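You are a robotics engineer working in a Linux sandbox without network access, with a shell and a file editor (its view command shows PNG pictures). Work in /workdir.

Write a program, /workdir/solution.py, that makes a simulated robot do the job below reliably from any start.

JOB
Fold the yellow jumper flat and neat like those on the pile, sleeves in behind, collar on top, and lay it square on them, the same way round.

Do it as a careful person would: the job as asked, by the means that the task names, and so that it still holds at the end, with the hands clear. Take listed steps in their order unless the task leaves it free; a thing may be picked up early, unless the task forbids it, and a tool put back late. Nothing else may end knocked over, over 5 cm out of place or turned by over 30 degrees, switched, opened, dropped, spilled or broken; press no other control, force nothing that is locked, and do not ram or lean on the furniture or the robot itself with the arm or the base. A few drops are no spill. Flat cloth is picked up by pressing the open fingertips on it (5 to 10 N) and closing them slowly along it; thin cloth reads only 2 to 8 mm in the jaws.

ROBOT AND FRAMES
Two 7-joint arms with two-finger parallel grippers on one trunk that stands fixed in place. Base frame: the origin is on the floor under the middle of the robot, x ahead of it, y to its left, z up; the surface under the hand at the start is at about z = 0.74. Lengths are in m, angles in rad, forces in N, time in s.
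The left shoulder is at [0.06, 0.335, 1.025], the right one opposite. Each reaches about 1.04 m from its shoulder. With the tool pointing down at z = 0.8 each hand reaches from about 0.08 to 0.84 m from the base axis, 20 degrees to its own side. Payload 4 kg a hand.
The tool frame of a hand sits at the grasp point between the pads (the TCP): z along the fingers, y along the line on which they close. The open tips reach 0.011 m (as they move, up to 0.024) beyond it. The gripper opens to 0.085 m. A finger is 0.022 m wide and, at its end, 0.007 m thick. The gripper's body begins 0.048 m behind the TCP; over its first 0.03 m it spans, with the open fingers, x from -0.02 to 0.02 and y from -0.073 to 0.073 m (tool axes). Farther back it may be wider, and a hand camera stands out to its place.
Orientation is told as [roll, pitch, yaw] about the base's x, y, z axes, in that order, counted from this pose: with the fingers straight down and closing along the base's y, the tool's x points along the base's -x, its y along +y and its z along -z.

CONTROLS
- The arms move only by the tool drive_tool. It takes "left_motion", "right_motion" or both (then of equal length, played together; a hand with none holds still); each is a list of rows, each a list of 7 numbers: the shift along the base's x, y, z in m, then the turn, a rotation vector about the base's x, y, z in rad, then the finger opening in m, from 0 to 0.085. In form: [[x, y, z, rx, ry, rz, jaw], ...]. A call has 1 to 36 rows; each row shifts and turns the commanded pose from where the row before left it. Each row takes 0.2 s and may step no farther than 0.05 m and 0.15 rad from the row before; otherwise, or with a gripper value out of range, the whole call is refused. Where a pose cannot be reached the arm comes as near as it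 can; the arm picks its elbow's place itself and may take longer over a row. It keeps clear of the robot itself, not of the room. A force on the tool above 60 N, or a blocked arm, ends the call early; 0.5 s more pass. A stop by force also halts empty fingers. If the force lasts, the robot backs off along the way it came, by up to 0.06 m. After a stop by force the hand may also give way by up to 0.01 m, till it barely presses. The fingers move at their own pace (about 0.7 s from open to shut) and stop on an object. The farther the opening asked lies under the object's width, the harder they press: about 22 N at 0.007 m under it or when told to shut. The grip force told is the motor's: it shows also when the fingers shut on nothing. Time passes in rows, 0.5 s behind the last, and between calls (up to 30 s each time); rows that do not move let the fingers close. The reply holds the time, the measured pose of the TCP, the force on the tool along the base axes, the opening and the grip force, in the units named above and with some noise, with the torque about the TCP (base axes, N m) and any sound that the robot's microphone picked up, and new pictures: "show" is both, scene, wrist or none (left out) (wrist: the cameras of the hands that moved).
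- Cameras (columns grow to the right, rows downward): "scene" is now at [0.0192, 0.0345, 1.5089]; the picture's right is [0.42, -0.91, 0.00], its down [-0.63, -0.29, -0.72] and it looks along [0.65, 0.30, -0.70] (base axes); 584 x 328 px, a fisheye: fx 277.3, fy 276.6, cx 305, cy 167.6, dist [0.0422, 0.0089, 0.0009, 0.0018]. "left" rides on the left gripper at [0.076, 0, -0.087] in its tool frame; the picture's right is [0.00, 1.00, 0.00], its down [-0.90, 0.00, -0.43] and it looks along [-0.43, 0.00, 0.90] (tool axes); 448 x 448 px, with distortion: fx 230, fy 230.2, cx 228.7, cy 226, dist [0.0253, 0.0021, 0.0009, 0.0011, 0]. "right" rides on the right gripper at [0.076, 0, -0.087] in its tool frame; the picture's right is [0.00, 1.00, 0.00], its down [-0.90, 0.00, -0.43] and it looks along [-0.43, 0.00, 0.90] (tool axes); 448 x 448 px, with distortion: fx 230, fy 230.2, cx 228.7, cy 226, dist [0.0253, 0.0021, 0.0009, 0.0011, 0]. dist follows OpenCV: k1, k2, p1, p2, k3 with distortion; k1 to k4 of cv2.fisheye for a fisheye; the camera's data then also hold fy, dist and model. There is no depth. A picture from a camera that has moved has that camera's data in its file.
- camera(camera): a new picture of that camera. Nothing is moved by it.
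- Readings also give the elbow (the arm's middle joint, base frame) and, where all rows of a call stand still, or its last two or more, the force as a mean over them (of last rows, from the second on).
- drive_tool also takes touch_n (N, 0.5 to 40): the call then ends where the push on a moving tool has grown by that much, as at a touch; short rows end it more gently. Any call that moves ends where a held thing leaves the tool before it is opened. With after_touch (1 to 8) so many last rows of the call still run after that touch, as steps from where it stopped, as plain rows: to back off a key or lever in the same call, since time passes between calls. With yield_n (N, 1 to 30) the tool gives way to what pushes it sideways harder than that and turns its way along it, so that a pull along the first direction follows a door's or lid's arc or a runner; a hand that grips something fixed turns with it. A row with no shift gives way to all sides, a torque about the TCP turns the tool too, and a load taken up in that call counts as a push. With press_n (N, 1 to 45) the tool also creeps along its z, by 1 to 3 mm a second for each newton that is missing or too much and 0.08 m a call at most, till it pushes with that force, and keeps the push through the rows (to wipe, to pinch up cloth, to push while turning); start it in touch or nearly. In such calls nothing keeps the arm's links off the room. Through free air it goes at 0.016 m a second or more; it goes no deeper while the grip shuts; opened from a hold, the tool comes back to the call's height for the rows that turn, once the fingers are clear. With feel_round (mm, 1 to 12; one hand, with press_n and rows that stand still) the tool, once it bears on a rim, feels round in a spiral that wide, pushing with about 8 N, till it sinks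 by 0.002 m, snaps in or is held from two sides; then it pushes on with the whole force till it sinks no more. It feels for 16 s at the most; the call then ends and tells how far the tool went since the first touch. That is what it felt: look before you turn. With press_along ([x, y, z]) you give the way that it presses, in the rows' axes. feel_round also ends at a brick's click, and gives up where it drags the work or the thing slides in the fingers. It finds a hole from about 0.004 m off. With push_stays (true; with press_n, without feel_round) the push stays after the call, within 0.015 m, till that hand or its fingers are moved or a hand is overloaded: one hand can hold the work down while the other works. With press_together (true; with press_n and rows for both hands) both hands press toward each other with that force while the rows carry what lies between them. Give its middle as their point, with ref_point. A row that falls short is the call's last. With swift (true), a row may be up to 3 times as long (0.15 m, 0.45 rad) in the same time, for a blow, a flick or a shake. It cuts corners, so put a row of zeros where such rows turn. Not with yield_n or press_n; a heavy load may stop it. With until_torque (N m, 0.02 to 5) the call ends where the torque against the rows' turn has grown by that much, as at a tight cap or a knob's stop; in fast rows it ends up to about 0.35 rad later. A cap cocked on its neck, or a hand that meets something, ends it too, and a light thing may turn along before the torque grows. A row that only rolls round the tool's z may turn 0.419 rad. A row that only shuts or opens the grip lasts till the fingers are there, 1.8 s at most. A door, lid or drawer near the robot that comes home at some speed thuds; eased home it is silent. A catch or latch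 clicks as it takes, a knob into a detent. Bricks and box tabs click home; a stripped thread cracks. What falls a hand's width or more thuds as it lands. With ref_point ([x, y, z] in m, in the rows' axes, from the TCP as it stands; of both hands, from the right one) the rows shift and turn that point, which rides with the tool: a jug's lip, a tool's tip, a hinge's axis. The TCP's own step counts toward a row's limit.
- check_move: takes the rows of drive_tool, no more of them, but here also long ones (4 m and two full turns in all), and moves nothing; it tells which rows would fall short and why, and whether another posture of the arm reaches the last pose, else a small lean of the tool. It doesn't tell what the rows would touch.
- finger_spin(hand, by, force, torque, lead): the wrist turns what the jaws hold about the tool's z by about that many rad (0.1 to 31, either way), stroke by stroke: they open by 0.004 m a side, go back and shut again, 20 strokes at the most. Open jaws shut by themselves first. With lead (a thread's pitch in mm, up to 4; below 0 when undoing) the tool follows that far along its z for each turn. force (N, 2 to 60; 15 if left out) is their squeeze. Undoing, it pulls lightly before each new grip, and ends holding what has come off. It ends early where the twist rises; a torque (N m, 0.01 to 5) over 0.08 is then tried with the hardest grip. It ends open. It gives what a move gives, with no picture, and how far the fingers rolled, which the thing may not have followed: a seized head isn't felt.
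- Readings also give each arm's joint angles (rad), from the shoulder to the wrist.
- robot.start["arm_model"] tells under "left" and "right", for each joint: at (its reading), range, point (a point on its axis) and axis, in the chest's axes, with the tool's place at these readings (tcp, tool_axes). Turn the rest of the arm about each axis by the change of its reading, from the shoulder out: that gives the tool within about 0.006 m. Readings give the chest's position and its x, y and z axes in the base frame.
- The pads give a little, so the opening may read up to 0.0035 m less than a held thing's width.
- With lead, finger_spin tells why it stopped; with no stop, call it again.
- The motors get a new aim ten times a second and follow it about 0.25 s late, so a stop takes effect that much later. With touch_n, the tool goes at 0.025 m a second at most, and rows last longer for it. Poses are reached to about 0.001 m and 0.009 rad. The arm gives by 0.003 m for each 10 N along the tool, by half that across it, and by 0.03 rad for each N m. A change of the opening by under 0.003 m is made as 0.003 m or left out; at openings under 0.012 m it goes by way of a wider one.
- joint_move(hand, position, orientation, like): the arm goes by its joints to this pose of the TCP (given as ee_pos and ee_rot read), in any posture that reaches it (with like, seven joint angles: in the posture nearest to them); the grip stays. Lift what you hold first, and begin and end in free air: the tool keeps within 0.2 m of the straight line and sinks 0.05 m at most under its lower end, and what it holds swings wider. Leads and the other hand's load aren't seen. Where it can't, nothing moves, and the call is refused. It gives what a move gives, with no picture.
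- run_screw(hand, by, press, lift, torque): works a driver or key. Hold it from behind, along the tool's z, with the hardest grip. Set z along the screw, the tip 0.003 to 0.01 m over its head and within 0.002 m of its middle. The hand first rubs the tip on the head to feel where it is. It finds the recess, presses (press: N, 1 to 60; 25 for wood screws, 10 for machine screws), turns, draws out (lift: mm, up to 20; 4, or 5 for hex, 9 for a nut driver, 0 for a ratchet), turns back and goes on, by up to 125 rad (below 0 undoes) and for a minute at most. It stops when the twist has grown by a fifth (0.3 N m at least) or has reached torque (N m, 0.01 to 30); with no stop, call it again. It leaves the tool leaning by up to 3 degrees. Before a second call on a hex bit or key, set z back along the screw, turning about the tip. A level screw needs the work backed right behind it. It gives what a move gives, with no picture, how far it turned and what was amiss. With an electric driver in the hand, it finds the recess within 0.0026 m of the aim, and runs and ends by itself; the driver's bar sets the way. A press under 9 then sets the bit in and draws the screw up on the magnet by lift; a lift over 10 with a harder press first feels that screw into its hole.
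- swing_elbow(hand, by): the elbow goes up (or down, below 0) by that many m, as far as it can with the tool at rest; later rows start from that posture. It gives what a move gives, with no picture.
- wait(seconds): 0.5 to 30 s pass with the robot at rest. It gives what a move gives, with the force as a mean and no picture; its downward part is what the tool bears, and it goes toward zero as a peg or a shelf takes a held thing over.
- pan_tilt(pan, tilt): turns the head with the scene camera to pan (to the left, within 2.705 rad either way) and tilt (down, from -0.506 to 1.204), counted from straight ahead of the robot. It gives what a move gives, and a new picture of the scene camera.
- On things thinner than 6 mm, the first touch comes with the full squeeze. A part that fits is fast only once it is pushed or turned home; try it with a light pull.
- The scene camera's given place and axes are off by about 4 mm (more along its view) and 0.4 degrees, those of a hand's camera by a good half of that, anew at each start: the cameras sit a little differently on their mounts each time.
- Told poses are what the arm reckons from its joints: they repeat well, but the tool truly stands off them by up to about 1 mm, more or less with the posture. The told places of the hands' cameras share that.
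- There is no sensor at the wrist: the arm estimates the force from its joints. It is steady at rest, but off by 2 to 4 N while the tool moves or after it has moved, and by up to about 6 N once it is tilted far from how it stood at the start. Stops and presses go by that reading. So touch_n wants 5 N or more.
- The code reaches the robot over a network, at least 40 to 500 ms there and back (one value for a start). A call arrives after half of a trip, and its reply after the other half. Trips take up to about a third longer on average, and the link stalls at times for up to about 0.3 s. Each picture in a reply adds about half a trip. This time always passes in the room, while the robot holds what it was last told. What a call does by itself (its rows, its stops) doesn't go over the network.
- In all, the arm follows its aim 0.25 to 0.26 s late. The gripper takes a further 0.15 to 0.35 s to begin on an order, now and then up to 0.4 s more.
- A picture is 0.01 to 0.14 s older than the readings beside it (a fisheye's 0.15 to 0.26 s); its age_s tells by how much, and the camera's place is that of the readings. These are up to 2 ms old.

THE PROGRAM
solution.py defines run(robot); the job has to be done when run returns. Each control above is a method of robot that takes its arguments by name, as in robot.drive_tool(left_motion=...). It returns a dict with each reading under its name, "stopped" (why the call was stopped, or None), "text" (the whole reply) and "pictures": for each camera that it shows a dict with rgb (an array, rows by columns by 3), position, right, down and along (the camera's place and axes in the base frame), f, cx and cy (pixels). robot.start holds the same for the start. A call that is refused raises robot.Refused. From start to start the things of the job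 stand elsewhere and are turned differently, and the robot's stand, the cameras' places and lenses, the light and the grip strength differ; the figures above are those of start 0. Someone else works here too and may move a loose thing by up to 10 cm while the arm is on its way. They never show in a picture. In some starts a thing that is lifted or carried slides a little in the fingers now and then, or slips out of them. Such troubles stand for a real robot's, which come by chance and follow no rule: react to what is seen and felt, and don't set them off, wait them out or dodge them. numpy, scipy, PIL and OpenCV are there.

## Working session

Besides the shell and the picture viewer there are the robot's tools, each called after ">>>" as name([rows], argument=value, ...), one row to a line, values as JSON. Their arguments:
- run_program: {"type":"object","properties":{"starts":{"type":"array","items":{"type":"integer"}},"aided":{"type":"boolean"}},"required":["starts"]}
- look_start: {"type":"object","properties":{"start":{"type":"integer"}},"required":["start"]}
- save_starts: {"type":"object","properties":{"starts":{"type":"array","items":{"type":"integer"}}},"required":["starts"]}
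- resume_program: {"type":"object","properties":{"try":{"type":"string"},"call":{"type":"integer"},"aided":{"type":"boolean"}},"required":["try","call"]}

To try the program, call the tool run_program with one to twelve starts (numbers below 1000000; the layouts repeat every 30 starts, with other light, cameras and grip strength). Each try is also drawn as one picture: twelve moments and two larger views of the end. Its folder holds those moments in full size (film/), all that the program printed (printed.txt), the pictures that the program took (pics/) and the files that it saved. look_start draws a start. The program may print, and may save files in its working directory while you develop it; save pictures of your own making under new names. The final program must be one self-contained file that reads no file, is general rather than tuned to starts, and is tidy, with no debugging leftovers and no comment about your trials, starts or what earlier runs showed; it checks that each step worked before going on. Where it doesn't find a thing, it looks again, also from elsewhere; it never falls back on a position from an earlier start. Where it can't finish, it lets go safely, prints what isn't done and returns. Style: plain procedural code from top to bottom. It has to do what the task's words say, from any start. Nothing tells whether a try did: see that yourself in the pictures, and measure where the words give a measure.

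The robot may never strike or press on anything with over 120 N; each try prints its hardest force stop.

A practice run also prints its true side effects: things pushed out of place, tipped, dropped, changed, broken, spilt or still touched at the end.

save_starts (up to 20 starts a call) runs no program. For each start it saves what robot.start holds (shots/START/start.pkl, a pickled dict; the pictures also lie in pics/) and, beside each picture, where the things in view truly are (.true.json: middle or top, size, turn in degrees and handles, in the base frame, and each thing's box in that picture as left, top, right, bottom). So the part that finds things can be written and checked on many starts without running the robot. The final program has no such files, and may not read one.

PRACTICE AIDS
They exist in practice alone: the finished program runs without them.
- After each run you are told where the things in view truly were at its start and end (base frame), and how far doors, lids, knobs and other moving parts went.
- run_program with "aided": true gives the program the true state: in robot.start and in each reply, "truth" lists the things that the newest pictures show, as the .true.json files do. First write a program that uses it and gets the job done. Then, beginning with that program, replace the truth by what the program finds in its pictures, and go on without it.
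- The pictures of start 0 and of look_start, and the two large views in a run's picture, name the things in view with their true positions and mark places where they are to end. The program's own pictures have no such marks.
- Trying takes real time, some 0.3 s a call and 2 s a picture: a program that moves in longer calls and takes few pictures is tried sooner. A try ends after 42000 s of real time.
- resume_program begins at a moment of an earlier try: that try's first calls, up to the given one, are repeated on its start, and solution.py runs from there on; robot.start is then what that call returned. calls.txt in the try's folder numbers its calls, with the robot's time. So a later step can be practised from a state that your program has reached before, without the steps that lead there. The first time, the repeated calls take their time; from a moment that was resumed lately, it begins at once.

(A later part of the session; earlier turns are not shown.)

```bash
cd /workdir; sed -n 1,520p solution.py
```

```text
"""Fold the yellow jumper and lay it square on the pile.

The jumper is hung from its cuffs, laid down doubled and opened out face down.
Then its sides and sleeves are folded onto its back, its top half is folded
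over, and the packet is carried to the pile and patted flat.  The steps are
checked in pictures and by the fingers' opening, and done again if they failed.

A frame is a pair (origin, axis) in the table's plane; in it, v runs along the
axis and u to the left of it.  Lengths are in m, angles in rad.
"""
from types import SimpleNamespace

import cv2
import numpy as np
from scipy import ndimage, optimize
from scipy.spatial.transform import Rotation

# The robot
HANDS = ("left", "right")
OTHER = {"left": "right", "right": "left"}
SIGN = {"left": 1, "right": -1}
SHOULDER = {"left": np.array([0.06, 0.335, 1.025]), "right": np.array([0.06, -0.335, 1.025])}
UPPER_ARM, FOREARM, HAND_LENGTH = 0.42, 0.314, 0.3095
CAMERA_MOUNT = np.array([0.076, 0.0, -0.087])
WIDE_OPEN = 0.085
UPRIGHT = np.zeros(2)
PRESS, PAT = 8.0, 15.0  # the pushes for a pinch and for flattening a fold, in N
GIVE = 0.00045  # how far the hand gives for each newton
TABLE = 0.7405
TRAVEL = TABLE + 0.14
LIFT_DIP = 0.17  # how far the hands lean apart to take up the folded jumper
HAND_ROOM = 0.045  # the free table that a pinch needs beside the cloth

# The jumper when it lies flat, with v from the collar to the hem
LENGTH, HEM_HALF, CHEST_HALF = 0.365, 0.125, 0.145
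SHOULDER_POINT, ARMHOLE = (0.128, 0.04), (0.134, 0.11)
CUFF, SLEEVE = (0.315, 0.28), 0.265
# A folded jumper: half its side, and how far its band lies from its middle
FOLDED_HALF, BAND_OFFSET = 0.085, 0.016
PILE_HEIGHT = 0.051
PILE_TOP = TABLE + PILE_HEIGHT

# Maps of the table, seen from above
CELL = 0.002
CORNER = np.array([0.1, -0.9])
GRID = CORNER + CELL * np.moveaxis(np.mgrid[:525, :1050], 0, -1)
CLOTH, UNSEEN, BARE = 1, 0, -1
TABLE_TINT = np.array([0.735, 1.0, 0.84])

job = SimpleNamespace()


class Setback(Exception):
    """A step did not come out as it should."""


# ---------------------------------------------------------------- geometry

def unit(vector):
    return np.asarray(vector, float) / (np.linalg.norm(vector) + 1e-12)


def toward(angle):
    return np.array([np.cos(angle), np.sin(angle)])


def heading(vector):
    return np.arctan2(vector[1], vector[0])


def left_of(vector):
    return np.array([-vector[1], vector[0]])


def wrap(angle):
    return (angle + np.pi) % (2 * np.pi) - np.pi


def at(point, z):
    return np.array([point[0], point[1], z])


def turned(vector, angle):
    return np.cos(angle) * vector + np.sin(angle) * left_of(vector)


def angle_between(first, second):
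    return wrap(heading(second) - heading(first))


def spot(frame, u, v):
    """The point or points of the table at (u, v) in a frame."""
    origin, axis = frame
    return origin + np.multiply.outer(u, left_of(axis)) + np.multiply.outer(v, axis)


def local(frame, points):
    """The coordinates (u, v) of points in a frame."""
    origin, axis = frame
    return (points - origin) @ left_of(axis), (points - origin) @ axis


def lookup(chart, points, order=0):
    cells = np.moveaxis((points - CORNER) / CELL, -1, 0)
    return ndimage.map_coordinates(chart, cells, order=order, mode="nearest")


def morph(mask, operation, radius):
    size = 2 * int(round(radius / CELL)) + 1
    disc = cv2.getStructuringElement(cv2.MORPH_ELLIPSE, (size, size))
    return cv2.morphologyEx(mask.astype(np.uint8), operation, disc) > 0


def patches(mask, least_area):
    """The connected parts of a mask, the largest first."""
    labels, _ = ndimage.label(mask)
    areas = np.bincount(labels.ravel())[1:] * CELL ** 2
    return [labels == i + 1 for i in np.argsort(-areas) if areas[i] >= least_area]


# ---------------------------------------------------------------- moving the arms

def azimuth(hand, point):
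    return heading(point[:2] - SHOULDER[hand][:2])


def distance(hand, points):
    return np.linalg.norm(points[..., :2] - SHOULDER[hand][:2], axis=-1)


def tool_turn(yaw, tilt=UPRIGHT):
    """The tool with its camera toward yaw, and its fingers tipped by a level vector of some rad."""
    return Rotation.from_rotvec([tilt[1], -tilt[0], 0.0]) * Rotation.from_euler("z", np.pi + yaw)


def shortfall(hand, position, tilt):
    """Zero where the arm, elbow up, reaches the pose; else by how much it misses."""
    lean = np.linalg.norm(tilt, axis=-1, keepdims=True)
    fingers = np.concatenate([np.sinc(lean / np.pi) * tilt, -np.cos(lean)], -1)
    wrist = position - HAND_LENGTH * fingers - SHOULDER[hand]
    span = np.linalg.norm(wrist, axis=-1)
    bend = np.arccos(np.clip((span ** 2 + FOREARM ** 2 - UPPER_ARM ** 2) / (2 * span * FOREARM), -1, 1))
    rise, swing = np.arcsin(wrist[..., 2] / span) - bend, np.arctan2(wrist[..., 1], wrist[..., 0])
    forearm = np.stack([np.cos(rise) * np.cos(swing), np.cos(rise) * np.sin(swing), np.sin(rise)], -1)
    pitch = np.arccos(np.clip((forearm * fingers).sum(-1), -1, 1))
    return np.maximum(span - 0.715, 0) + np.maximum(0.28 - span, 0) + 0.1 * np.maximum(pitch - 1.8, 0)


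def attitude(hand, position, yaw, tilt=UPRIGHT):
    """The tool turn that reaches a position with a tilt as near as may be to the one wanted."""
    change = np.moveaxis(np.mgrid[-60:61, -60:61], 0, -1).reshape(-1, 2) * 0.03
    tilts = tilt + change
    cost = 200 * shortfall(hand, position, tilts) + np.linalg.norm(change, axis=1)
    cost[np.linalg.norm(tilts, axis=1) > np.interp(position[2], [TABLE + 0.05, TRAVEL], [1.05, 1.7])] = np.inf
    return tool_turn(yaw, tilts[np.argmin(cost)])


def level_attitude(hand, position, yaw, tilt=UPRIGHT):
    """The same, for a pinch: to reach, the tool only tips about its closing line, and the yaw gives way."""
    leans, swings = np.mgrid[-35:36, -30:31].reshape(2, -1) * 0.03
    ahead, along = toward(yaw + swings).T, left_of(toward(yaw + swings)).T
    tilts = leans[:, None] * ahead + (tilt @ left_of(toward(yaw))) * along
    best = np.argmin(200 * shortfall(hand, position, tilts) + abs(leans - tilt @ toward(yaw)) + 1.5 * abs(swings))
    return tool_turn(yaw + swings[best], tilts[best])


def yaw_of(turn):
    """Where the hand's camera would point if the tool were set upright."""
    x, y, z, w = turn.as_quat()
    return wrap(2 * np.arctan2(z, w) - np.pi)


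def tilt_of(turn):
    fingers = turn.apply([0, 0, -1])
    return unit(fingers[:2]) * np.arctan2(np.linalg.norm(fingers[:2]), -fingers[2])


def nearest_yaw(yaw, wanted):
    """Of the two yaws that close the fingers along one line, the one nearer to wanted."""
    return wanted + wrap(2 * (yaw - wanted)) / 2


def finger_reach(opening):
    """How far the fingertips reach beyond the TCP."""
    return np.interp(opening, [0, 0.03, 0.045, 0.06, WIDE_OPEN], [0.0242, 0.0238, 0.022, 0.019, 0.011])


def finger_drop(turn, opening):
    """How far the lowest corner of the fingertips lies under the TCP."""
    return abs(turn.as_matrix()[2]) @ [0.011, opening / 2 + 0.007, finger_reach(opening)]


def take_readings(reply, hands=HANDS):
    """Keep a reply, and go on from the measured pose of the given hands."""
    job.reply = reply
    for hand in hands:
        job.position[hand] = np.array(reply[hand + "_ee_pos"])
        job.turn[hand] = Rotation.from_euler("xyz", reply[hand + "_ee_rot"])


def move(ways, step=0.048, show="none"):
    """Drive hands together through waypoints (position, turn, opening); None keeps a value."""
    rows, empty = {hand: [] for hand in ways}, all(job.opening[hand] > 0 for hand in ways)
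    for points in zip(*ways.values()):
        legs, count = {}, 1
        for hand, (position, turn, opening) in zip(ways, points):
            position = job.position[hand] if position is None else position
            turn = job.turn[hand] if turn is None else turn
            opening = job.opening[hand] if opening is None else opening
            legs[hand] = np.r_[position - job.position[hand], (turn * job.turn[hand].inv()).as_rotvec()]
            job.position[hand], job.turn[hand], job.opening[hand] = position, turn, opening
            needed = max(np.linalg.norm(legs[hand][:3]) / step, np.linalg.norm(legs[hand][3:]) / 0.145)
            count = max(count, int(np.ceil(needed)))
        for hand in ways:
            rows[hand] += [(legs[hand] / count).round(7).tolist() + [float(job.opening[hand])]] * count
    total = len(rows[hand])
    for first in range(0, total, 36):
        motions = {hand + "_motion": rows[hand][first:first + 36] for hand in ways}
        try:
            reply = job.robot.drive_tool(show=show if first + 36 >= total else "none", **motions)
        except job.robot.Refused as refusal:
            take_readings(job.robot.wait(seconds=0.5))
            raise Setback("a move was refused: %s" % refusal)
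        if reply["stopped"]:
            ends = {hand: [(job.position[hand], job.turn[hand], job.opening[hand])] for hand in ways}
            take_readings(reply, ways)
            # Open fingers that come off a push feel as if they had lost something.
            if empty and "left the tool" in reply["stopped"]:
                return move(ends, step, show=show)
            job.opening.update({hand: rows[hand][first][-1] for hand in ways})
            raise Setback("a move was stopped: %s" % reply["stopped"])
    miss = {hand: np.linalg.norm(job.position[hand] - reply[hand + "_ee_pos"]) for hand in ways}
    # Near the table the arm gives under the push, so there the commanded pose is kept.
    take_readings(reply, [hand for hand in ways if job.position[hand][2] > TRAVEL - 0.01 or miss[hand] > 0.015])
    if max(miss.values()) > 0.04:
        raise Setback("a hand did not get where it was sent")
    return reply


def pose(hand, point, height, yaw, tilt=UPRIGHT, opening=None):
    """A waypoint at a height over a point of the table."""
    position = at(point, TABLE + height)
    return position, attitude(hand, position, yaw, tilt), opening


def rise(hands):
    """Take low hands straight up to where they can travel."""
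    low = [hand for hand in hands if job.position[hand][2] < TRAVEL - 0.01]
    if low:
        move({hand: [(at(job.position[hand], TRAVEL), None, None)] for hand in low})


def parking(hand):
    """The waypoint at which a hand waits beside the work, out of the cameras' way."""
    point = np.array([0.33, SIGN[hand] * np.clip(SIGN[hand] * job.middle[1] + 0.55, 0.5, 0.95)])
    return pose(hand, point, 0.32, azimuth(hand, point), opening=WIDE_OPEN)


def park():
    """Let both hands wait beside the work, in their plain posture."""
    rise(HANDS)
    ways = {hand: [parking(hand)] for hand in HANDS}

    def away(hand):
        return np.linalg.norm(job.position[hand] - ways[hand][0][0]) > 0.03

    try:
        if any(map(away, HANDS)):
            move(ways)
    except Setback as setback:
        print("While parking:", setback)
    for hand in HANDS:
        joints = job.reply[hand + "_joint angles"]
        if away(hand) or max(abs(joints[2]), abs(joints[4]), abs(joints[6])) > 1.2 or joints[5] < 0:
            set_posture(hand, *ways[hand][0][:2])


def set_posture(hand, position, turn):
    """Unwind an arm to its plain posture, at a pose or as near to it as a way is found."""
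    plain = [-SIGN[hand] * azimuth(hand, position), 0.5, 0.0, 1.3, 0.0, 1.3, 0.0]
    for ahead, up in ((0, 0), (0.06, 0.04), (0.12, 0), (0.06, 0.12), (0.12, 0.12)):
        try:
            reply = job.robot.joint_move(hand=hand, position=(position + [ahead, 0, up]).tolist(), like=plain,
                                         orientation=turn.as_euler("xyz").tolist())
        except job.robot.Refused:
            continue
        take_readings(reply, [hand])
        return
    print("The %s arm keeps its posture." % hand)


# ---------------------------------------------------------------- seeing

def project(picture, points):
    """The pixels at which points of the base frame appear."""
    points = points - picture["position"]
    x, y, z = (points @ np.asarray(picture[axis]) for axis in ("right", "down", "along"))
    k = picture["dist"]
    if picture["model"] == "fisheye":
        radius = np.hypot(x, y) + 1e-12
        angle = np.arctan2(radius, z)
        scale = angle * np.polyval([k[3], k[2], k[1], k[0], 1], angle ** 2) / radius
        a, b, outside = x * scale, y * scale, angle > 1.3
    else:
        x, y = x / np.maximum(z, 1e-3), y / np.maximum(z, 1e-3)
        square = x * x + y * y
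        scale = np.polyval([k[4], k[1], k[0], 1], square)
        a = x * scale + 2 * k[2] * x * y + k[3] * (square + 2 * x * x)
        b = y * scale + k[2] * (square + 2 * y * y) + 2 * k[3] * x * y
        outside = (square > 4) | (z < 1e-3)
    pixels = np.stack([a * picture["f"] + picture["cx"], b * picture["fy"] + picture["cy"]], -1)
    return np.where(outside[..., None], -1e4, pixels).astype(np.float32)


def balanced(picture):
    """A picture's colours, smoothed and freed of their cast by way of the table's green."""
    rgb = cv2.GaussianBlur(picture["rgb"].astype(np.float32), (3, 3), 0.7) + 3
    red, green, blue = np.moveaxis(rgb, -1, 0)
    table = (green > 1.13 * red) & (green > 0.98 * blue) & (green > 50)
    if table.mean() > 0.1:
        tint = np.median(rgb[table] / green[table, None], 0)
        rgb *= np.clip(TABLE_TINT / tint, 0.8, 1.25)
    return rgb


def colours(picture, points, z, without_pile=False):
    """The colours seen at a grid of points at height z; black where the picture shows none."""
    rgb = balanced(picture)
    if without_pile:
        corners = spot(job.pile, np.array([1, 1, -1, -1]) * 0.115, np.array([1, -1, -1, 1]) * 0.115)
        box = [at(corner, level) for corner in corners for level in (TABLE, PILE_TOP)]
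        edges = np.linspace(box, np.roll(box, 2, 0), 8).reshape(-1, 3)
        pixels = project(picture, edges)
        pixels = pixels[pixels[:, 0] > -1e3].astype(np.int32)
        if len(pixels) > 2:
            cv2.fillConvexPoly(rgb, cv2.convexHull(pixels), (0, 0, 0))
    pixels = project(picture, np.concatenate([points, np.broadcast_to(z, points.shape[:-1])[..., None]], -1))
    return cv2.remap(rgb, pixels, None, cv2.INTER_LINEAR)


def sort_colours(rgb):
    """CLOTH for yellow, BARE for the table's green, UNSEEN for all else."""
    red, green, blue = np.moveaxis(rgb, -1, 0)
    yellow = (red > 1.06 * green) & (red < 1.9 * green) & (green > 1.45 * blue) & (red > 35)
    table = (green > 1.09 * red) & (green > 0.97 * blue) & (green > 35)
    return yellow.astype(np.int8) - table


def knitwear(rgb, bridge=0.02):
    """Masks of all yellow knitwear in a view from above, and of the white pattern in it."""
    labels = sort_colours(rgb)
    yellow = morph(labels == CLOTH, cv2.MORPH_OPEN, CELL) & job.table
    knit = morph(yellow, cv2.MORPH_CLOSE, bridge) & (labels != BARE)
    if not yellow.any():
        return knit, knit
    red, _, blue = np.median(rgb[yellow], 0)
    return knit, knit & (rgb[..., 2] > blue + 0.22 * red) & (rgb[..., 0] > 0.9 * red)


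def find_table(pictures):
    """Map the table's top, and the part of it on which nothing but knitwear lies."""
    top, yellow = np.zeros((2,) + GRID.shape[:2], bool)
    for picture in pictures:
        rgb = colours(picture, GRID, TABLE)
        labels, green = sort_colours(rgb), rgb[..., 1]
        bright = (labels == BARE) & (green > 0.55 * np.percentile(green[labels == BARE], 80))
        for patch in patches(morph(bright, cv2.MORPH_OPEN, 0.02), 0.15)[:1]:
            top |= patch
        yellow |= labels == CLOTH
    if not top.any():
        return False
    hull = np.zeros(top.shape, np.uint8)
    cv2.fillConvexPoly(hull, cv2.convexHull(cv2.findNonZero(top.astype(np.uint8))), 1)
    job.table = hull > 0
    job.free = morph(top | yellow & job.table, cv2.MORPH_CLOSE, 0.03) & job.table
    return True


def find_piles(picture):
    """The middles of the patches of knitwear that could be the pile, the likeliest first."""
    knit, white = knitwear(colours(picture, GRID, PILE_TOP), 0.04)
    found = []
    for patch in patches(morph(knit, cv2.MORPH_OPEN, 0.03), 0.015):
        found.append(((white & patch).sum() / patch.sum(), GRID[patch].mean(0)))
    return [middle for share, middle in sorted(found, key=lambda item: -item[0])]


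def find_cloth(pictures, z=TABLE + 0.004):
    """Map the loose jumper from pictures, the most exact one first."""
    rgb = colours(pictures[0], GRID, z, True)
    knit, white = knitwear(rgb)
    labels = np.where(knit, CLOTH, np.minimum(sort_colours(rgb), UNSEEN))
    for picture in pictures[1:]:
        unseen = morph(labels == UNSEEN, cv2.MORPH_OPEN, 0.008)
        labels = np.where(unseen, sort_colours(colours(picture, GRID, z, True)), labels)
    near = patches(morph((labels == CLOTH) & job.table, cv2.MORPH_DILATE, 0.01), 0.012)
    if not near:
        return None
    mask = morph(near[0] & (labels == CLOTH), cv2.MORPH_CLOSE, 0.003)
    chart = np.where(mask, CLOTH, np.where(job.table & (labels == UNSEEN), UNSEEN, BARE))
    return SimpleNamespace(mask=mask, points=GRID[mask], white=white & mask, picture=pictures[0], z=z,
                           soft=cv2.GaussianBlur(chart.astype(np.float32), (0, 0), 0.004 / CELL))


def picture_from_above(point, height):
    """Look down on a point with the camera of the nearer hand."""
    hand = min(HANDS, key=lambda h: distance(h, point))
    yaw = azimuth(hand, point)
    for lean in np.arange(0.2, 1.2, 0.05):
        turn = tool_turn(yaw, lean * toward(yaw))
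        sight = toward(yaw) * np.tan(lean - 0.2) * height
        position = at(point - sight, TABLE + height) - turn.apply(CAMERA_MOUNT * [-1, 1, -1])
        if shortfall(hand, position, lean * toward(yaw)) == 0:
            break
    return move({hand: [(position, turn, WIDE_OPEN), (None, None, None)]}, show="wrist")["pictures"][hand]


def scene_picture(point=None):
    """A picture from the head, which is first turned to a point if one is given."""
    if point is not None:
        tilt = np.clip(np.arctan2(0.77, np.linalg.norm(point)), 0.6, 1.1)
        job.robot.pan_tilt(pan=float(heading(point)), tilt=float(tilt))
    picture = job.robot.camera(camera="scene")["pictures"]["scene"]
    return picture


def find_band(picture, z, point):
    """The frame of the straight white band near a point (its axis runs across it), and the knitwear around it."""
    knit, white = knitwear(colours(picture, GRID, z))
    white &= np.linalg.norm(GRID - point, axis=-1) < 0.17
    for patch in patches(morph(white, cv2.MORPH_CLOSE, 0.012), 0.003):
        points = GRID[ndimage.binary_fill_holes(patch)]
        spreads, axes = np.linalg.eigh(np.cov(points.T))
        width, length = np.sqrt(12 * spreads)
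        if 0.13 < length < 0.215 and 0.035 < width < 0.085:
            around = max(patches(knit, 0), key=lambda part: (part & patch).sum())
            return (points.mean(0), axes[:, 0]), GRID[around]
    return None, None


def measure_pile(point):
    """Measure the pile's place and direction from above.  Returns whether it showed."""
    band, knit = find_band(picture_from_above(point, 0.38), PILE_TOP, point)
    park()
    if band is None:
        return False
    u, v = local(band, knit)
    # More of the pile lies on the collar's side of the band.
    axis = band[1] * np.sign(v[(abs(u) < 0.1) & (abs(v) < 0.125)].mean())
    job.pile = (band[0] + BAND_OFFSET * axis, axis)
    u, v = local(job.pile, GRID)
    free = job.free & (np.maximum(abs(u), abs(v)) > FOLDED_HALF + 0.018)
    job.room = CELL * (ndimage.distance_transform_edt(free) - ndimage.distance_transform_edt(~free))
    return True


def follow_pile(scene):
    """Measure the pile again if a scene picture shows that it has been moved."""
    band, _ = find_band(scene, PILE_TOP, job.pile[0])
    top = spot(job.pile, *np.mgrid[-0.08:0.08:20j, -0.08:0.08:20j])
    shifted = band is not None and np.linalg.norm(band[0] - spot(job.pile, 0, -BAND_OFFSET)) > 0.036
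    if shifted or (sort_colours(colours(scene, top, PILE_TOP)) == BARE).mean() > 0.28:
        any(measure_pile(point) for point in find_piles(scene) if np.linalg.norm(point - job.pile[0]) < 0.16)


def survey():
    """Find the table and the pile, looking about until both show."""
    for hand in HANDS:
        set_posture(hand, np.array([0.42, 0.5 * SIGN[hand], 1.08]), tool_turn(0.0))
    park()
    pictures = [job.robot.start["pictures"]["scene"]]
    for pan in (0.0, 0.6, -0.6):
        pictures.append(scene_picture(0.55 * toward(heading(job.middle) + pan)))
        if find_table(pictures) and any(measure_pile(point) for point in find_piles(pictures[-1])):
            return
    raise Setback("the table or the pile was not found")


def look(height=0.5, z=TABLE + 0.004):
    """Map the jumper as it lies, and follow the pile if that has been moved."""
    for pan in (0.0, 0.6, -0.6):
        park()
        scene = scene_picture(np.linalg.norm(job.middle) * toward(heading(job.middle) + pan))
        follow_pile(scene)
        cloth = find_cloth([scene], z)
        if cloth is None:
            continue
        job.middle = (cloth.points.min(0) + cloth.points.max(0)) / 2
        picture = picture_from_above(job.middle, height)
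        park()
        cloth = find_cloth([picture, scene], z)
        if cloth is not None:
            return cloth
    raise Setback("the jumper was not found")


def edge_along(cloth, start, direction, most=0.4):
    """How far the cloth goes from a point inside it."""
    steps = np.arange(0, most, 0.001)
    outside = lookup(cloth.soft, start + np.outer(steps, direction), 1) < 0.01
    return steps[np.argmax(outside)] if outside.any() else most


def end_of(cloth, tip):
    """The frame of a narrow end of cloth near a point: the middle of its edge, and the way out."""
    for _ in range(2):
        gap = np.linalg.norm(cloth.points - tip, axis=1)
        front, back = cloth.points[gap < 0.04], cloth.points[(gap > 0.04) & (gap < 0.075)]
        axis = unit(front.mean(0) - back.mean(0))
        u, v = local((tip, axis), front)
        tip = spot((tip, axis), u[v > v.max() - 0.025].mean(), np.percentile(v, 96))
    return tip, axis


def find_tip(cloth):
    """The end of cloth that sticks out farthest from the bulk."""
    bulk = morph(morph(cloth.mask, cv2.MORPH_CLOSE, 0.012), cv2.MORPH_OPEN, 0.045)
    if bulk.any():
        gap = ndimage.distance_transform_edt(~bulk)[cloth.mask]
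    else:
```

```bash
cd /workdir; sed -n 520,980p solution.py
```

```text
    else:
        gap = np.linalg.norm(cloth.points - cloth.points.mean(0), axis=1)
    return end_of(cloth, cloth.points[np.argmax(gap)])


def find_hem(cloth):
    """The frame of the hem (its middle, and the way out of the jumper), if it lies open."""
    across, down = np.linspace(-0.11, 0.11, 16), np.linspace(-0.055, -0.012, 8)
    inner = [(u, -0.009) for u in across] + [(s * (HEM_HALF - 0.011), v) for s in (1, -1) for v in down]
    outer = [(u, 0.009) for u in across] + [(s * (HEM_HALF + 0.011), v) for s in (1, -1) for v in down]
    u, v = np.array(inner + outer).T
    weights = np.repeat([CLOTH, BARE], len(inner)) / len(u)

    def fit(origins, angle):
        points = origins[:, None] + spot((np.zeros(2), toward(angle)), u, v)
        return lookup(cloth.soft, points, 1) @ weights

    rim = GRID[rim_of(cloth)]
    angles = np.arange(0, 2 * np.pi, 0.09)
    scores = np.array([fit(rim, angle) for angle in angles])
    i, j = np.unravel_index(np.argmax(scores), scores.shape)
    guess = np.r_[rim[j], angles[i]]
    best = optimize.minimize(lambda p: -fit(p[None, :2], p[2])[0], guess, method="Nelder-Mead",
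                             options={"initial_simplex": np.vstack([guess, guess + np.diag([0.005, 0.005, 0.04])])})
    return (best.x[:2], toward(best.x[2])) if -best.fun > 0.62 else None


def find_body(cloth, hem):
    """The frame of the body (the collar's top, and the way to the hem) and its length.

    The length is zero if the cloth is too wide there for a hem.
    """
    levels = np.linspace(-0.15, -0.04, 12)
    sides = np.array([[edge_along(cloth, spot(hem, 0, v), s * left_of(hem[1])) for s in (1, -1)] for v in levels])
    plain = abs(sides.mean(1) - np.interp(levels, [-0.12, 0], [CHEST_HALF, HEM_HALF])) < 0.013
    axis, middle = hem[1], spot(hem, 0, -0.1)
    if plain.sum() >= 9:
        slope, offset = np.polyfit(levels[plain] + 0.1, (sides[plain, 0] - sides[plain, 1]) / 2, 1)
        axis, middle = toward(heading(axis) + slope / 2), spot(hem, offset, -0.1)
    ends = [[edge_along(cloth, spot((middle, axis), u, 0), s * axis) for u in np.linspace(-0.045, 0.045, 7)]
            for s in (-1, 1)]
    above, below = np.median(ends, 1)
    return (middle - above * axis, axis), (above + below) * (sides[-1].mean() < CHEST_HALF + 0.005)


def find_cuff(cloth, body, side):
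    """The frame of the cuff on one side of the body, if its sleeve lies out."""
    u, v = local(body, cloth.points)
    beside = side * u > CHEST_HALF + 0.012
    gap = np.hypot(side * u - ARMHOLE[0], v - ARMHOLE[1]) * beside
    return end_of(cloth, cloth.points[np.argmax(gap)]) if gap.max() > 0.09 else None


def rim_of(cloth):
    return cloth.mask & ~morph(cloth.mask, cv2.MORPH_ERODE, CELL)


def follow_body(body, outline, cloth, reach):
    """The body's frame in a new map, from the parts of an earlier outline (u, v) that have kept their shape."""
    u, v = (values[abs(outline[0]) < CHEST_HALF + 0.01] for values in outline)
    weights = np.where((abs(u) < 0.06) & (v < 0.03), 4.0, 1.0)  # the collar counts most
    closeness = np.exp(-(CELL * ndimage.distance_transform_edt(~rim_of(cloth)) / 0.005) ** 2)

    def frame_of(change):
        axis = turned(body[1], change[2] / 0.15)
        return spot(body, change[0], LENGTH / 2 + change[1]) - LENGTH / 2 * axis, axis

    def misfit(change):
        fit = np.average(lookup(closeness, spot(frame_of(change), u, v), 1), weights=weights)
        return 0.064 * np.linalg.norm(change) / reach - fit

    change = optimize.brute(misfit, [(-reach, reach)] * 3, Ns=int(4 + reach / 0.0032), finish=None)
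    change = optimize.fmin(misfit, change, initial_simplex=change + np.eye(4, 3) * 0.002, disp=False)
    return frame_of(change), -misfit(change)


def measure_packet(cloth, axis):
    """The frame of the folded jumper's middle, its length, and the (u, v) and angle of its band."""
    slopes = np.gradient(cv2.GaussianBlur(cloth.mask.astype(np.float32), (0, 0), 0.006 / CELL))
    normals = slopes[0] + 1j * slopes[1]
    squareness = (abs(normals) * np.exp(4j * (np.angle(normals) - heading(axis)))).sum()
    frame = (cloth.points.mean(0), turned(axis, np.angle(squareness) / 4))
    low, high = np.percentile(local(frame, cloth.points), [0.5, 99.5], axis=1)
    frame, size = (spot(frame, *(low + high) / 2), frame[1]), high - low + CELL
    band, _ = find_band(cloth.picture, cloth.z, frame[0])
    fill = len(cloth.points) * CELL ** 2 / size.prod()
    if band is None or abs(size - 2 * FOLDED_HALF - 0.007).max() > 0.02 or fill < 0.88:
        raise Setback("the packet is not square or not of the pile's size")
    place, slant = np.array(local(frame, band[0])), wrap(2 * angle_between(frame[1], band[1])) / 2
    if abs(place[0]) > 0.014 or abs(place[1] + BAND_OFFSET) > 0.02 or abs(slant) > 0.17:
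        raise Setback("the top of the packet lies askew")
    return SimpleNamespace(frame=frame, length=size[1], band=place, slant=slant)


def shift_seen(picture, cloth, point):
    """How far the cloth around a point lies from where it was mapped."""
    window = point + CELL * np.moveaxis(np.mgrid[-25:26, -25:26], 0, -1)
    labels = sort_colours(colours(picture, window, cloth.z, True)).astype(np.float32)
    mapped = lookup(cloth.soft, point + CELL * np.moveaxis(np.mgrid[-37:38, -37:38], 0, -1), 1)
    shifts = -CELL * np.moveaxis(np.mgrid[-12:13, -12:13], 0, -1)
    agreement = cv2.matchTemplate(mapped, labels, cv2.TM_CCORR) / max(abs(labels).sum(), 1)
    best = np.unravel_index(np.argmax(agreement - 2 * np.linalg.norm(shifts, axis=-1)), agreement.shape)
    if agreement[best] < 0.5 or (labels == CLOTH).sum() < 30:
        raise Setback("the jumper is not where it was seen")
    return shifts[best]


# ---------------------------------------------------------------- choosing places

def arm_gap(left, right):
    """How far each hand keeps from the other arm, seen from above; zero if the arms cross."""
    gaps = []
    for hand, own, other in (("left", left, right), ("right", right, left)):
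        arm = (own - SHOULDER[hand][:2]) / distance(hand, own)[..., None]
        offset = other - own
        beyond = (arm * offset).sum(-1)
        beside = SIGN[hand] * (arm[..., 1] * offset[..., 0] - arm[..., 0] * offset[..., 1])
        gaps.append(np.hypot(np.maximum(beyond, 0), np.maximum(beside, 0)))
    return np.minimum(*gaps)


def strain(hand, points):
    """Grows steeply as points near the end of the arm's reach or the robot's trunk."""
    reach = distance(hand, points)
    return (np.maximum(reach - 0.6, 0) / 0.3) ** 3 + (np.maximum(reach - 0.93, 0) / 0.02) ** 2 \
        + (np.maximum(0.3 - reach, 0) / 0.05) ** 2


def footprint(outline):
    """Points (u, v) all over a shape that is given by its half width at several v."""
    halves, levels = np.array(outline).T
    return [(share * np.interp(v, levels, halves), v)
            for v in np.r_[levels, np.linspace(levels[0], levels[-1], 9)[1:-1]] for share in (-1, -0.5, 0, 0.5, 1)]


def room_for(frames, covered):
    """How far the covered points keep from the pile, other things and the table's edge."""
    return np.min([lookup(job.room, spot(frames, u, v)) for u, v in covered], 0)


def body_footprint(first):
    """The flat body with its collar at v = first, and the room that the fingers need at its sides."""
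    return footprint([(SHOULDER_POINT[0], first), (CHEST_HALF + HAND_ROOM, first + ARMHOLE[1]),
                      (HEM_HALF + HAND_ROOM, first + LENGTH)])


def nearer_strain(frames, touched):
    """The strain of going to some points (u, v), each with the hand that reaches it better."""
    return sum(np.minimum(*(strain(hand, spot(frames, u, v)) for hand in HANDS)) for u, v in touched)


def choose_place(covered, holds, wanted_axis, touched=(), dragged_from=()):
    """The frame of the place where a piece of work lies free and is easiest to reach.

    holds lists the pairs of points (u, v) that the left and the right hand go to, with None for
    a hand that stays away.  Either hand may go to the touched points.
    """
    origins = GRID[::6, ::6][job.table[::6, ::6]]
    route = 0.3 * np.linalg.norm(origins - job.middle, axis=1)
    for start in dragged_from:
        room = np.min([lookup(job.room, start + share * (origins - start)) for share in np.linspace(0.1, 1, 10)], 0)
        route += (np.maximum(min(0.07, lookup(job.room, start[None])[0]) - room, 0) / 0.02) ** 2
    options = []
    for angle in np.arange(0, 2 * np.pi, np.pi / 24):
        frames = (origins, toward(angle))
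        room = room_for(frames, covered)
        cost = (np.maximum(0.045 - room, 0) / 0.03) ** 2 + (np.maximum(0.01 - room, 0) / 0.01) ** 2
        cost += route + 0.6 * (1 - frames[1] @ wanted_axis) + nearer_strain(frames, touched)
        for pair in holds:
            points = {hand: spot(frames, *uv) for hand, uv in zip(HANDS, pair) if uv}
            cost += sum(strain(hand, point) for hand, point in points.items())
            if len(points) == 2:
                cost += (np.maximum(0.13 - arm_gap(*points.values()), 0) / 0.03) ** 2
        options.append((cost.min(), (origins[np.argmin(cost)], frames[1])))
    return min(options, key=lambda option: option[0])[1]


def place_for_trail(taker):
    """From the spot where the lowest end comes down, toward the hand that holds the jumper."""
    holds = [((0, 0.0), None), (None, (0, 0.02)), (None, (0, -0.03)), ((0, 0.02), (0, 0.34))]
    return choose_place(footprint([(0.05, -0.05), (0.07, 0.1), (0.1, 0.33)]), [pair[::SIGN[taker]] for pair in holds],
                        np.array([0, -SIGN[taker]]), dragged_from=(job.middle, job.position[OTHER[taker]][:2]))


def place_for_folding(side):
    """The frame in which the jumper is laid down; opening it out draws its collar to v = 0.07."""
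    covered = body_footprint(0.07) + footprint([(HEM_HALF, -0.05), (HEM_HALF, 0.07)])
    root = np.add(ARMHOLE, (0, 0.05))
    for u, v in footprint([(0.05, 0), (0.025, 0.24)]):
        covered += [spot((root, unit(CUFF - root)), u, v) * [sign, 1] for sign in (1, -1)]
    holds = [((side * u, v), (-side * u, v)) for u, v in (CUFF, (0.32, -0.08), (0.1, -0.03), (0.11, 0.27))]
    return choose_place(covered, holds, job.pile[1], touched=[(0.11, 0.38), (-0.11, 0.38)])


def better_place(frame, covered, trouble, turns=(0,)):
    """The frame to which cloth should be slid to be less trouble; None if it lies well enough."""
    shifts = 0.015 * np.mgrid[-40:41, -40:41].reshape(2, -1).T
    margin = min(0.025, room_for((frame[0][None], frame[1]), covered)[0])
    options = []
    for turn in turns:
        frames = (frame[0] + shifts, turned(frame[1], turn))
        room = np.min([room_for((frame[0] + share * shifts, turned(frame[1], share * turn)), covered)
                       for share in np.linspace(0.1, 1, 10)], 0)
        cost = trouble(frames) + 0.4 * np.linalg.norm(shifts, axis=1) + 0.1 * abs(turn)
        cost += 50 * np.maximum(margin - room, 0)
        options.append((cost.min(), (frames[0][np.argmin(cost)], frames[1])))
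    cost, goal = min(options, key=lambda option: option[0])
    staying = trouble((frame[0][None], frame[1]))[0]
    return goal if cost < staying - 0.15 else None


def sides_of(frame):
    """For each hand, the side of a frame on which it works without crossing the other."""
    side = max((1, -1), key=lambda s: arm_gap(spot(frame, s * 0.08, 0), spot(frame, -s * 0.08, 0)))
    return {hand: side * SIGN[hand] for hand in HANDS}


# ---------------------------------------------------------------- handling cloth

def holds(hand):
    return job.reply[hand + "_finger_gap"] > 0.0008


def carry(ways, **options):
    """Move hands that hold cloth, and check that they still do."""
    reply = move(ways, **options)
    if not all(holds(hand) for hand in ways):
        raise Setback("the cloth has slipped from the fingers")
    return reply


def twist_of(hand):
    """How far the wrist is turned from its plain posture."""
    return wrap(yaw_of(job.turn[hand]) - azimuth(hand, job.position[hand]))


def tips_over(point, z, turn):
    """Where the TCP stands, at height z, when the fingertips are over a point."""
    return at(point + turn.apply([0, 0, 0.021])[:2], z)


def tips_at(hand, point, height, yaw, tilt=UPRIGHT):
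    """The waypoint at which the fingertips are at a height over a point, with room to open a little."""
    turn = attitude(hand, at(point - 0.024 * tilt, TABLE + height + 0.024), yaw, tilt)
    return tips_over(point, TABLE + height + finger_drop(turn, 0.024), turn), turn, None


def plan_grip(hand, point, line, opening, one_sided=True, dip=0.03, yaw=None, floor=0.0):
    """A pinch at a point, floor over the table, that closes along a line.

    The finger that starts farther along the line is tipped lower by the angle dip.
    In a one-sided pinch it sweeps the cloth up to the other one, which stays on the point.
    """
    yaw = nearest_yaw(heading(line) + np.pi / 2, azimuth(hand, point) if yaw is None else yaw)
    turn = level_attitude(hand, at(point + one_sided * line * opening / 2, TABLE + floor + 0.05), yaw, -dip * line)
    closing = turn.apply([0, 1, 0])[:2]
    return SimpleNamespace(point=point, line=line, turn=turn, opening=opening, yaw=yaw, floor=floor, tilt=UPRIGHT,
                           sweep=one_sided * np.sign(closing @ line) * closing * opening / 2)


def effort(hand, grip):
    """How hard it is for a hand to make a grip well."""
    swing = abs(wrap(yaw_of(grip.turn) - grip.yaw))
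    return np.linalg.norm(tilt_of(grip.turn)) + 1.5 * swing + 0.1 * distance(hand, grip.point)


def pile_gap(grip):
    """How far the fingers' knuckles keep from the pile in a grip."""
    knuckle = grip.turn.apply([0, 0.03 + grip.opening / 2, 0])[:2]
    span = grip.point + grip.sweep + np.outer(np.linspace(-1, 1, 5), knuckle)
    return np.abs(local(job.pile, span)).max(0).min() - FOLDED_HALF


def hover(grips):
    """Bring the opened hands over their grips.  Returns the readings there, with close pictures."""
    ways = {}
    for hand, grip in grips.items():
        above = tips_over(grip.point + grip.sweep, TABLE + grip.floor + 0.07, grip.turn)
        high = above + [0, 0, 0.07]
        halfway = (job.position[hand] + high) / 2
        twist = (twist_of(hand) + wrap(yaw_of(grip.turn) - azimuth(hand, above))) / 2
        ways[hand] = [(halfway, attitude(hand, halfway, azimuth(hand, halfway) + twist), grip.opening),
                      (high, grip.turn, None), (above, None, None)]
    return move(ways, show="wrist")


def press_on(grips, force, idle):
    """Set the open fingertips on the cloth, and push with a force over the idle readings."""
    ways = {}
    for hand, grip in grips.items():
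        z = TABLE + grip.floor + finger_drop(grip.turn, grip.opening) - force * GIVE + 0.001
        point = grip.point + grip.sweep
        ways[hand] = [(tips_over(point, z + gap, grip.turn), grip.turn, None) for gap in (0.015, 0, 0)]
    move(ways)
    for _ in range(4):
        missing = {hand: force + idle[hand + "_force"][2] - job.reply[hand + "_force"][2] for hand in grips}
        if max(map(abs, missing.values())) < 2.2:
            break
        move({hand: [(job.position[hand] - [0, 0, GIVE * missing[hand]], None, None)] for hand in grips})


def close_on(grips):
    """Close pressed fingers slowly along the cloth, and take the push off."""
    ways = {}
    for hand, grip in grips.items():
        # The tips reach out as they close, and they begin a row later than the arm.
        shares = np.linspace(1, 0, 4)
        lifts = finger_reach(grip.opening * shares) - finger_reach(grip.opening)
        places = [job.position[hand] + at(grip.sweep * (share - 1), lift) for share, lift in zip(shares, lifts)]
        ways[hand] = [(places[arm], None, grip.opening * shares[jaws])
                      for jaws, arm in ((1, 0), (2, 1), (3, 2), (3, 3), (3, 3))]
    move(ways)
    move({hand: [(job.position[hand] + [0, 0, 0.008], None, None)] for hand in grips})
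    for hand in grips:
        if job.reply[hand + "_finger_force"] < 10 and job.reply[hand + "_finger_gap"] > 0.0045:
            move({hand: [(None, None, 0.003), (None, None, 0.0)]})


def pinch(grips, cloth=None):
    """Pinch up cloth by the planned grips; with its map, their points are put right from close by."""
    idle = hover(grips)
    for hand, grip in grips.items() if cloth else ():
        grip.point = grip.point + shift_seen(idle["pictures"][hand], cloth, grip.point)
        if pile_gap(grip) < 0:
            raise Setback("the pile is in the way")
    for force in (PRESS, PRESS + 1, PRESS + 2):
        press_on(grips, force, idle)
        close_on(grips)
        grips = {hand: grip for hand, grip in grips.items() if not holds(hand)}
        if not grips:
            return
        move({hand: [(job.position[hand] + [0, 0, 0.02], None, None)] + [(None, None, grip.opening)] * 3
              for hand, grip in grips.items()})
        for grip in grips.values():
            grip.point = grip.point - 0.004 * grip.line
            grip.turn = tool_turn(yaw_of(grip.turn), tilt_of(grip.turn) - 0.06 * grip.line)
    raise Setback("a pinch took no cloth")


def let_go(hands, opening=0.04, onward=None):
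    """Open the fingers and take the hands up; moving onward first tips a standing pleat over."""
    ways = {}
    for hand in hands:
        point, height, turn = job.position[hand][:2], job.position[hand][2] - TABLE, job.turn[hand]
        ahead = onward[hand] if onward else np.zeros(2)
        ways[hand] = [(None, None, opening), (None, None, None), (None, None, None)]
        ways[hand] += [pose(hand, point + far * ahead, height + up, yaw_of(turn), tilt_of(turn))
                       for far, up in ((0.016, 0.004), (0.028, 0.014), (0.028, 0.05), (0.02, max(0.15 - height, 0.07)))]
    move(ways)


def turn_over(grips, travels, floor=0.0, roll=0.5):
    """Turn pinched edges over by their travels, like a page, and let them go floor over the table.

    The hands roll forward on the way, so that the edges fall the right way.
    """
    ways = {hand: [] for hand in grips}
    for hand, grip in grips.items():
        travel, yaw = travels[hand], yaw_of(grip.turn)
        for angle in (0.6, 1.2, 1.8, 2.4, np.pi):
            share = (1 - np.cos(angle)) / 2
            height = 0.005 + floor * share + 0.4 * np.linalg.norm(travel) * np.sin(angle)
            point = grip.point + share * travel
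            tilts = grip.tilt - np.outer(np.linspace(roll * share, 0, 12), unit(travel))
            places = at(point, TABLE + height + 0.024) - 0.024 * np.c_[tilts, np.zeros(12)]
            tilt = tilts[np.argmin(shortfall(hand, places, tilts))]
            ways[hand].append(tips_at(hand, point, height, yaw + min(2 * share, 1) * wrap(grip.yaw - yaw), tilt))
    carry(ways)
    let_go(list(grips), 0.023, {hand: unit(travel) for hand, travel in travels.items()})


def slide(frame, goal, floor=0.0, lengthwise=False):
    """Press open fingertips on cloth, and slide it from its frame to another.

    Lengthwise, the tips stand along the frame's axis, where the hand reaches upright.
    """
    turn, middle = angle_between(frame[1], goal[1]), (frame[0] + goal[0]) / 2
    reach = {hand: max(distance(hand, frame[0]), distance(hand, goal[0])) for hand in HANDS}
    hand = min(HANDS, key=reach.get)
    yaw = azimuth(hand, middle) - turn / 2
    line = frame[1] if lengthwise and reach[hand] < 0.68 else left_of(toward(yaw))
    grip = plan_grip(hand, frame[0], line, 0.08, False, 0.0, yaw, floor + 0.008)
    press_on({hand: grip}, 5.0, hover({hand: grip}))
    z, way = job.position[hand][2] - finger_drop(grip.turn, grip.opening), []
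    for share in np.linspace(0.2, 1, 5):
        point = frame[0] + share * (goal[0] - frame[0])
        held = level_attitude(hand, at(point, z + 0.04), yaw_of(grip.turn) + share * turn)
        way.append((tips_over(point, z + finger_drop(held, grip.opening), held), held, None))
    move({hand: way}, step=0.015)
    move({hand: [(job.position[hand] + [0, 0, up], None, None) for up in (0.02, 0.06)]})
    job.middle = goal[0]


def put_down():
    """Lower onto free table whatever is still held, and let go."""
    holding = [hand for hand in HANDS if job.opening[hand] == 0 and holds(hand)]
    high = [hand for hand in holding if job.position[hand][2] > TABLE + 0.09]
    high = sorted(high, key=lambda hand: -job.position[hand][2])[:1]
    for hand in HANDS:
        if hand not in high and job.opening[hand] < WIDE_OPEN:
            let_go([hand], 0.03)
            move({hand: [parking(hand)]})
    for hand in high:
        free = GRID[job.room > min(0.2, job.room.max() - 0.02)]
        here = job.position[hand][:2]
        point = free[np.argmin(np.linalg.norm(free - here, axis=1) + sum(strain(h, free) for h in HANDS) / 4
                               + strain(hand, free))]
        yaw = azimuth(hand, point)
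        move({hand: [pose(hand, here, 0.5, azimuth(hand, here)), pose(hand, point, 0.6, yaw),
                     pose(hand, point, 0.08, yaw)]})
        let_go([hand], WIDE_OPEN)
        job.middle = point


def recover(setback):
    """Tell what went wrong, and get the hands free."""
    print("Setback:", setback)
    for _ in range(3):
        try:
            return put_down()
        except Setback as hindrance:
            print("While letting go:", hindrance)


# ---------------------------------------------------------------- opening the jumper

def pinch_end(cloth, hand, end, side):
    """Pinch across a narrow end, clear of the pile, and note how the hand is turned to it."""
    tip, axis = end
    most = 0.9 * (distance(hand, tip) < 0.68)
    yaw = azimuth(hand, tip) + np.clip(wrap(heading(side * axis) - azimuth(hand, tip)), -most, most)
    plans = [(depth, swing) for depth in (0.02, 0.03, 0.04) for swing in (0, -0.25, 0.25, -0.5, 0.5, -0.8, 0.8)]
    grips = [plan_grip(hand, spot(end, 0, -depth), turned(left_of(axis), swing), 0.056, False, 0.0, yaw)
             for depth, swing in plans]
    costs = np.abs(plans) @ [20, 1] + [60 * max(0.025 - pile_gap(grip), 0) for grip in grips]
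    pinch({hand: grips[np.argmin(costs)]}, cloth)
    job.end_yaw[hand] = yaw_of(job.turn[hand]) - heading(axis)


def take_lowest_end(holder, side):
    """Let the jumper hang from one hand, trail its lowest end on the table and take that with the other.

    Returns whether it hung as long as it does from cuff to cuff.
    """
    taker = OTHER[holder]
    trail = place_for_trail(taker)
    start, over = job.position[holder][:2], spot(trail, 0, 0.02)
    yaw = azimuth(holder, over)
    carry({holder: [pose(holder, start, max(job.position[holder][2] - TABLE, 0.15), yaw_of(job.turn[holder])),
                    pose(holder, (start + over) / 2, 0.32, yaw), pose(holder, over, 0.45, yaw)]})
    for length in (0.72, 0.5):
        ahead = [spot(trail, 0, v) for v in (0.02, 0.02, 0.02, 0.04, 0.2, 0.34)]
        heights = length + np.array([-0.17, -0.06, 0.05, -0.01, -0.13, -0.26])
        way = [pose(holder, point, height, azimuth(holder, point)) for point, height in zip(ahead, heights)]
        carry({holder: way[:3]}, step=0.03)
        carry({holder: way[3:]})
        cloth, job.middle = find_cloth([scene_picture(trail[0])]), spot(trail, 0, 0.2)
        u, v = local(trail, cloth.points) if cloth else np.ones((2, 1))
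        v = v + (abs(u) > 0.15)
        if v.min() < 0.2:
            pinch_end(cloth, taker, end_of(cloth, cloth.points[np.argmin(v)]), side)
```

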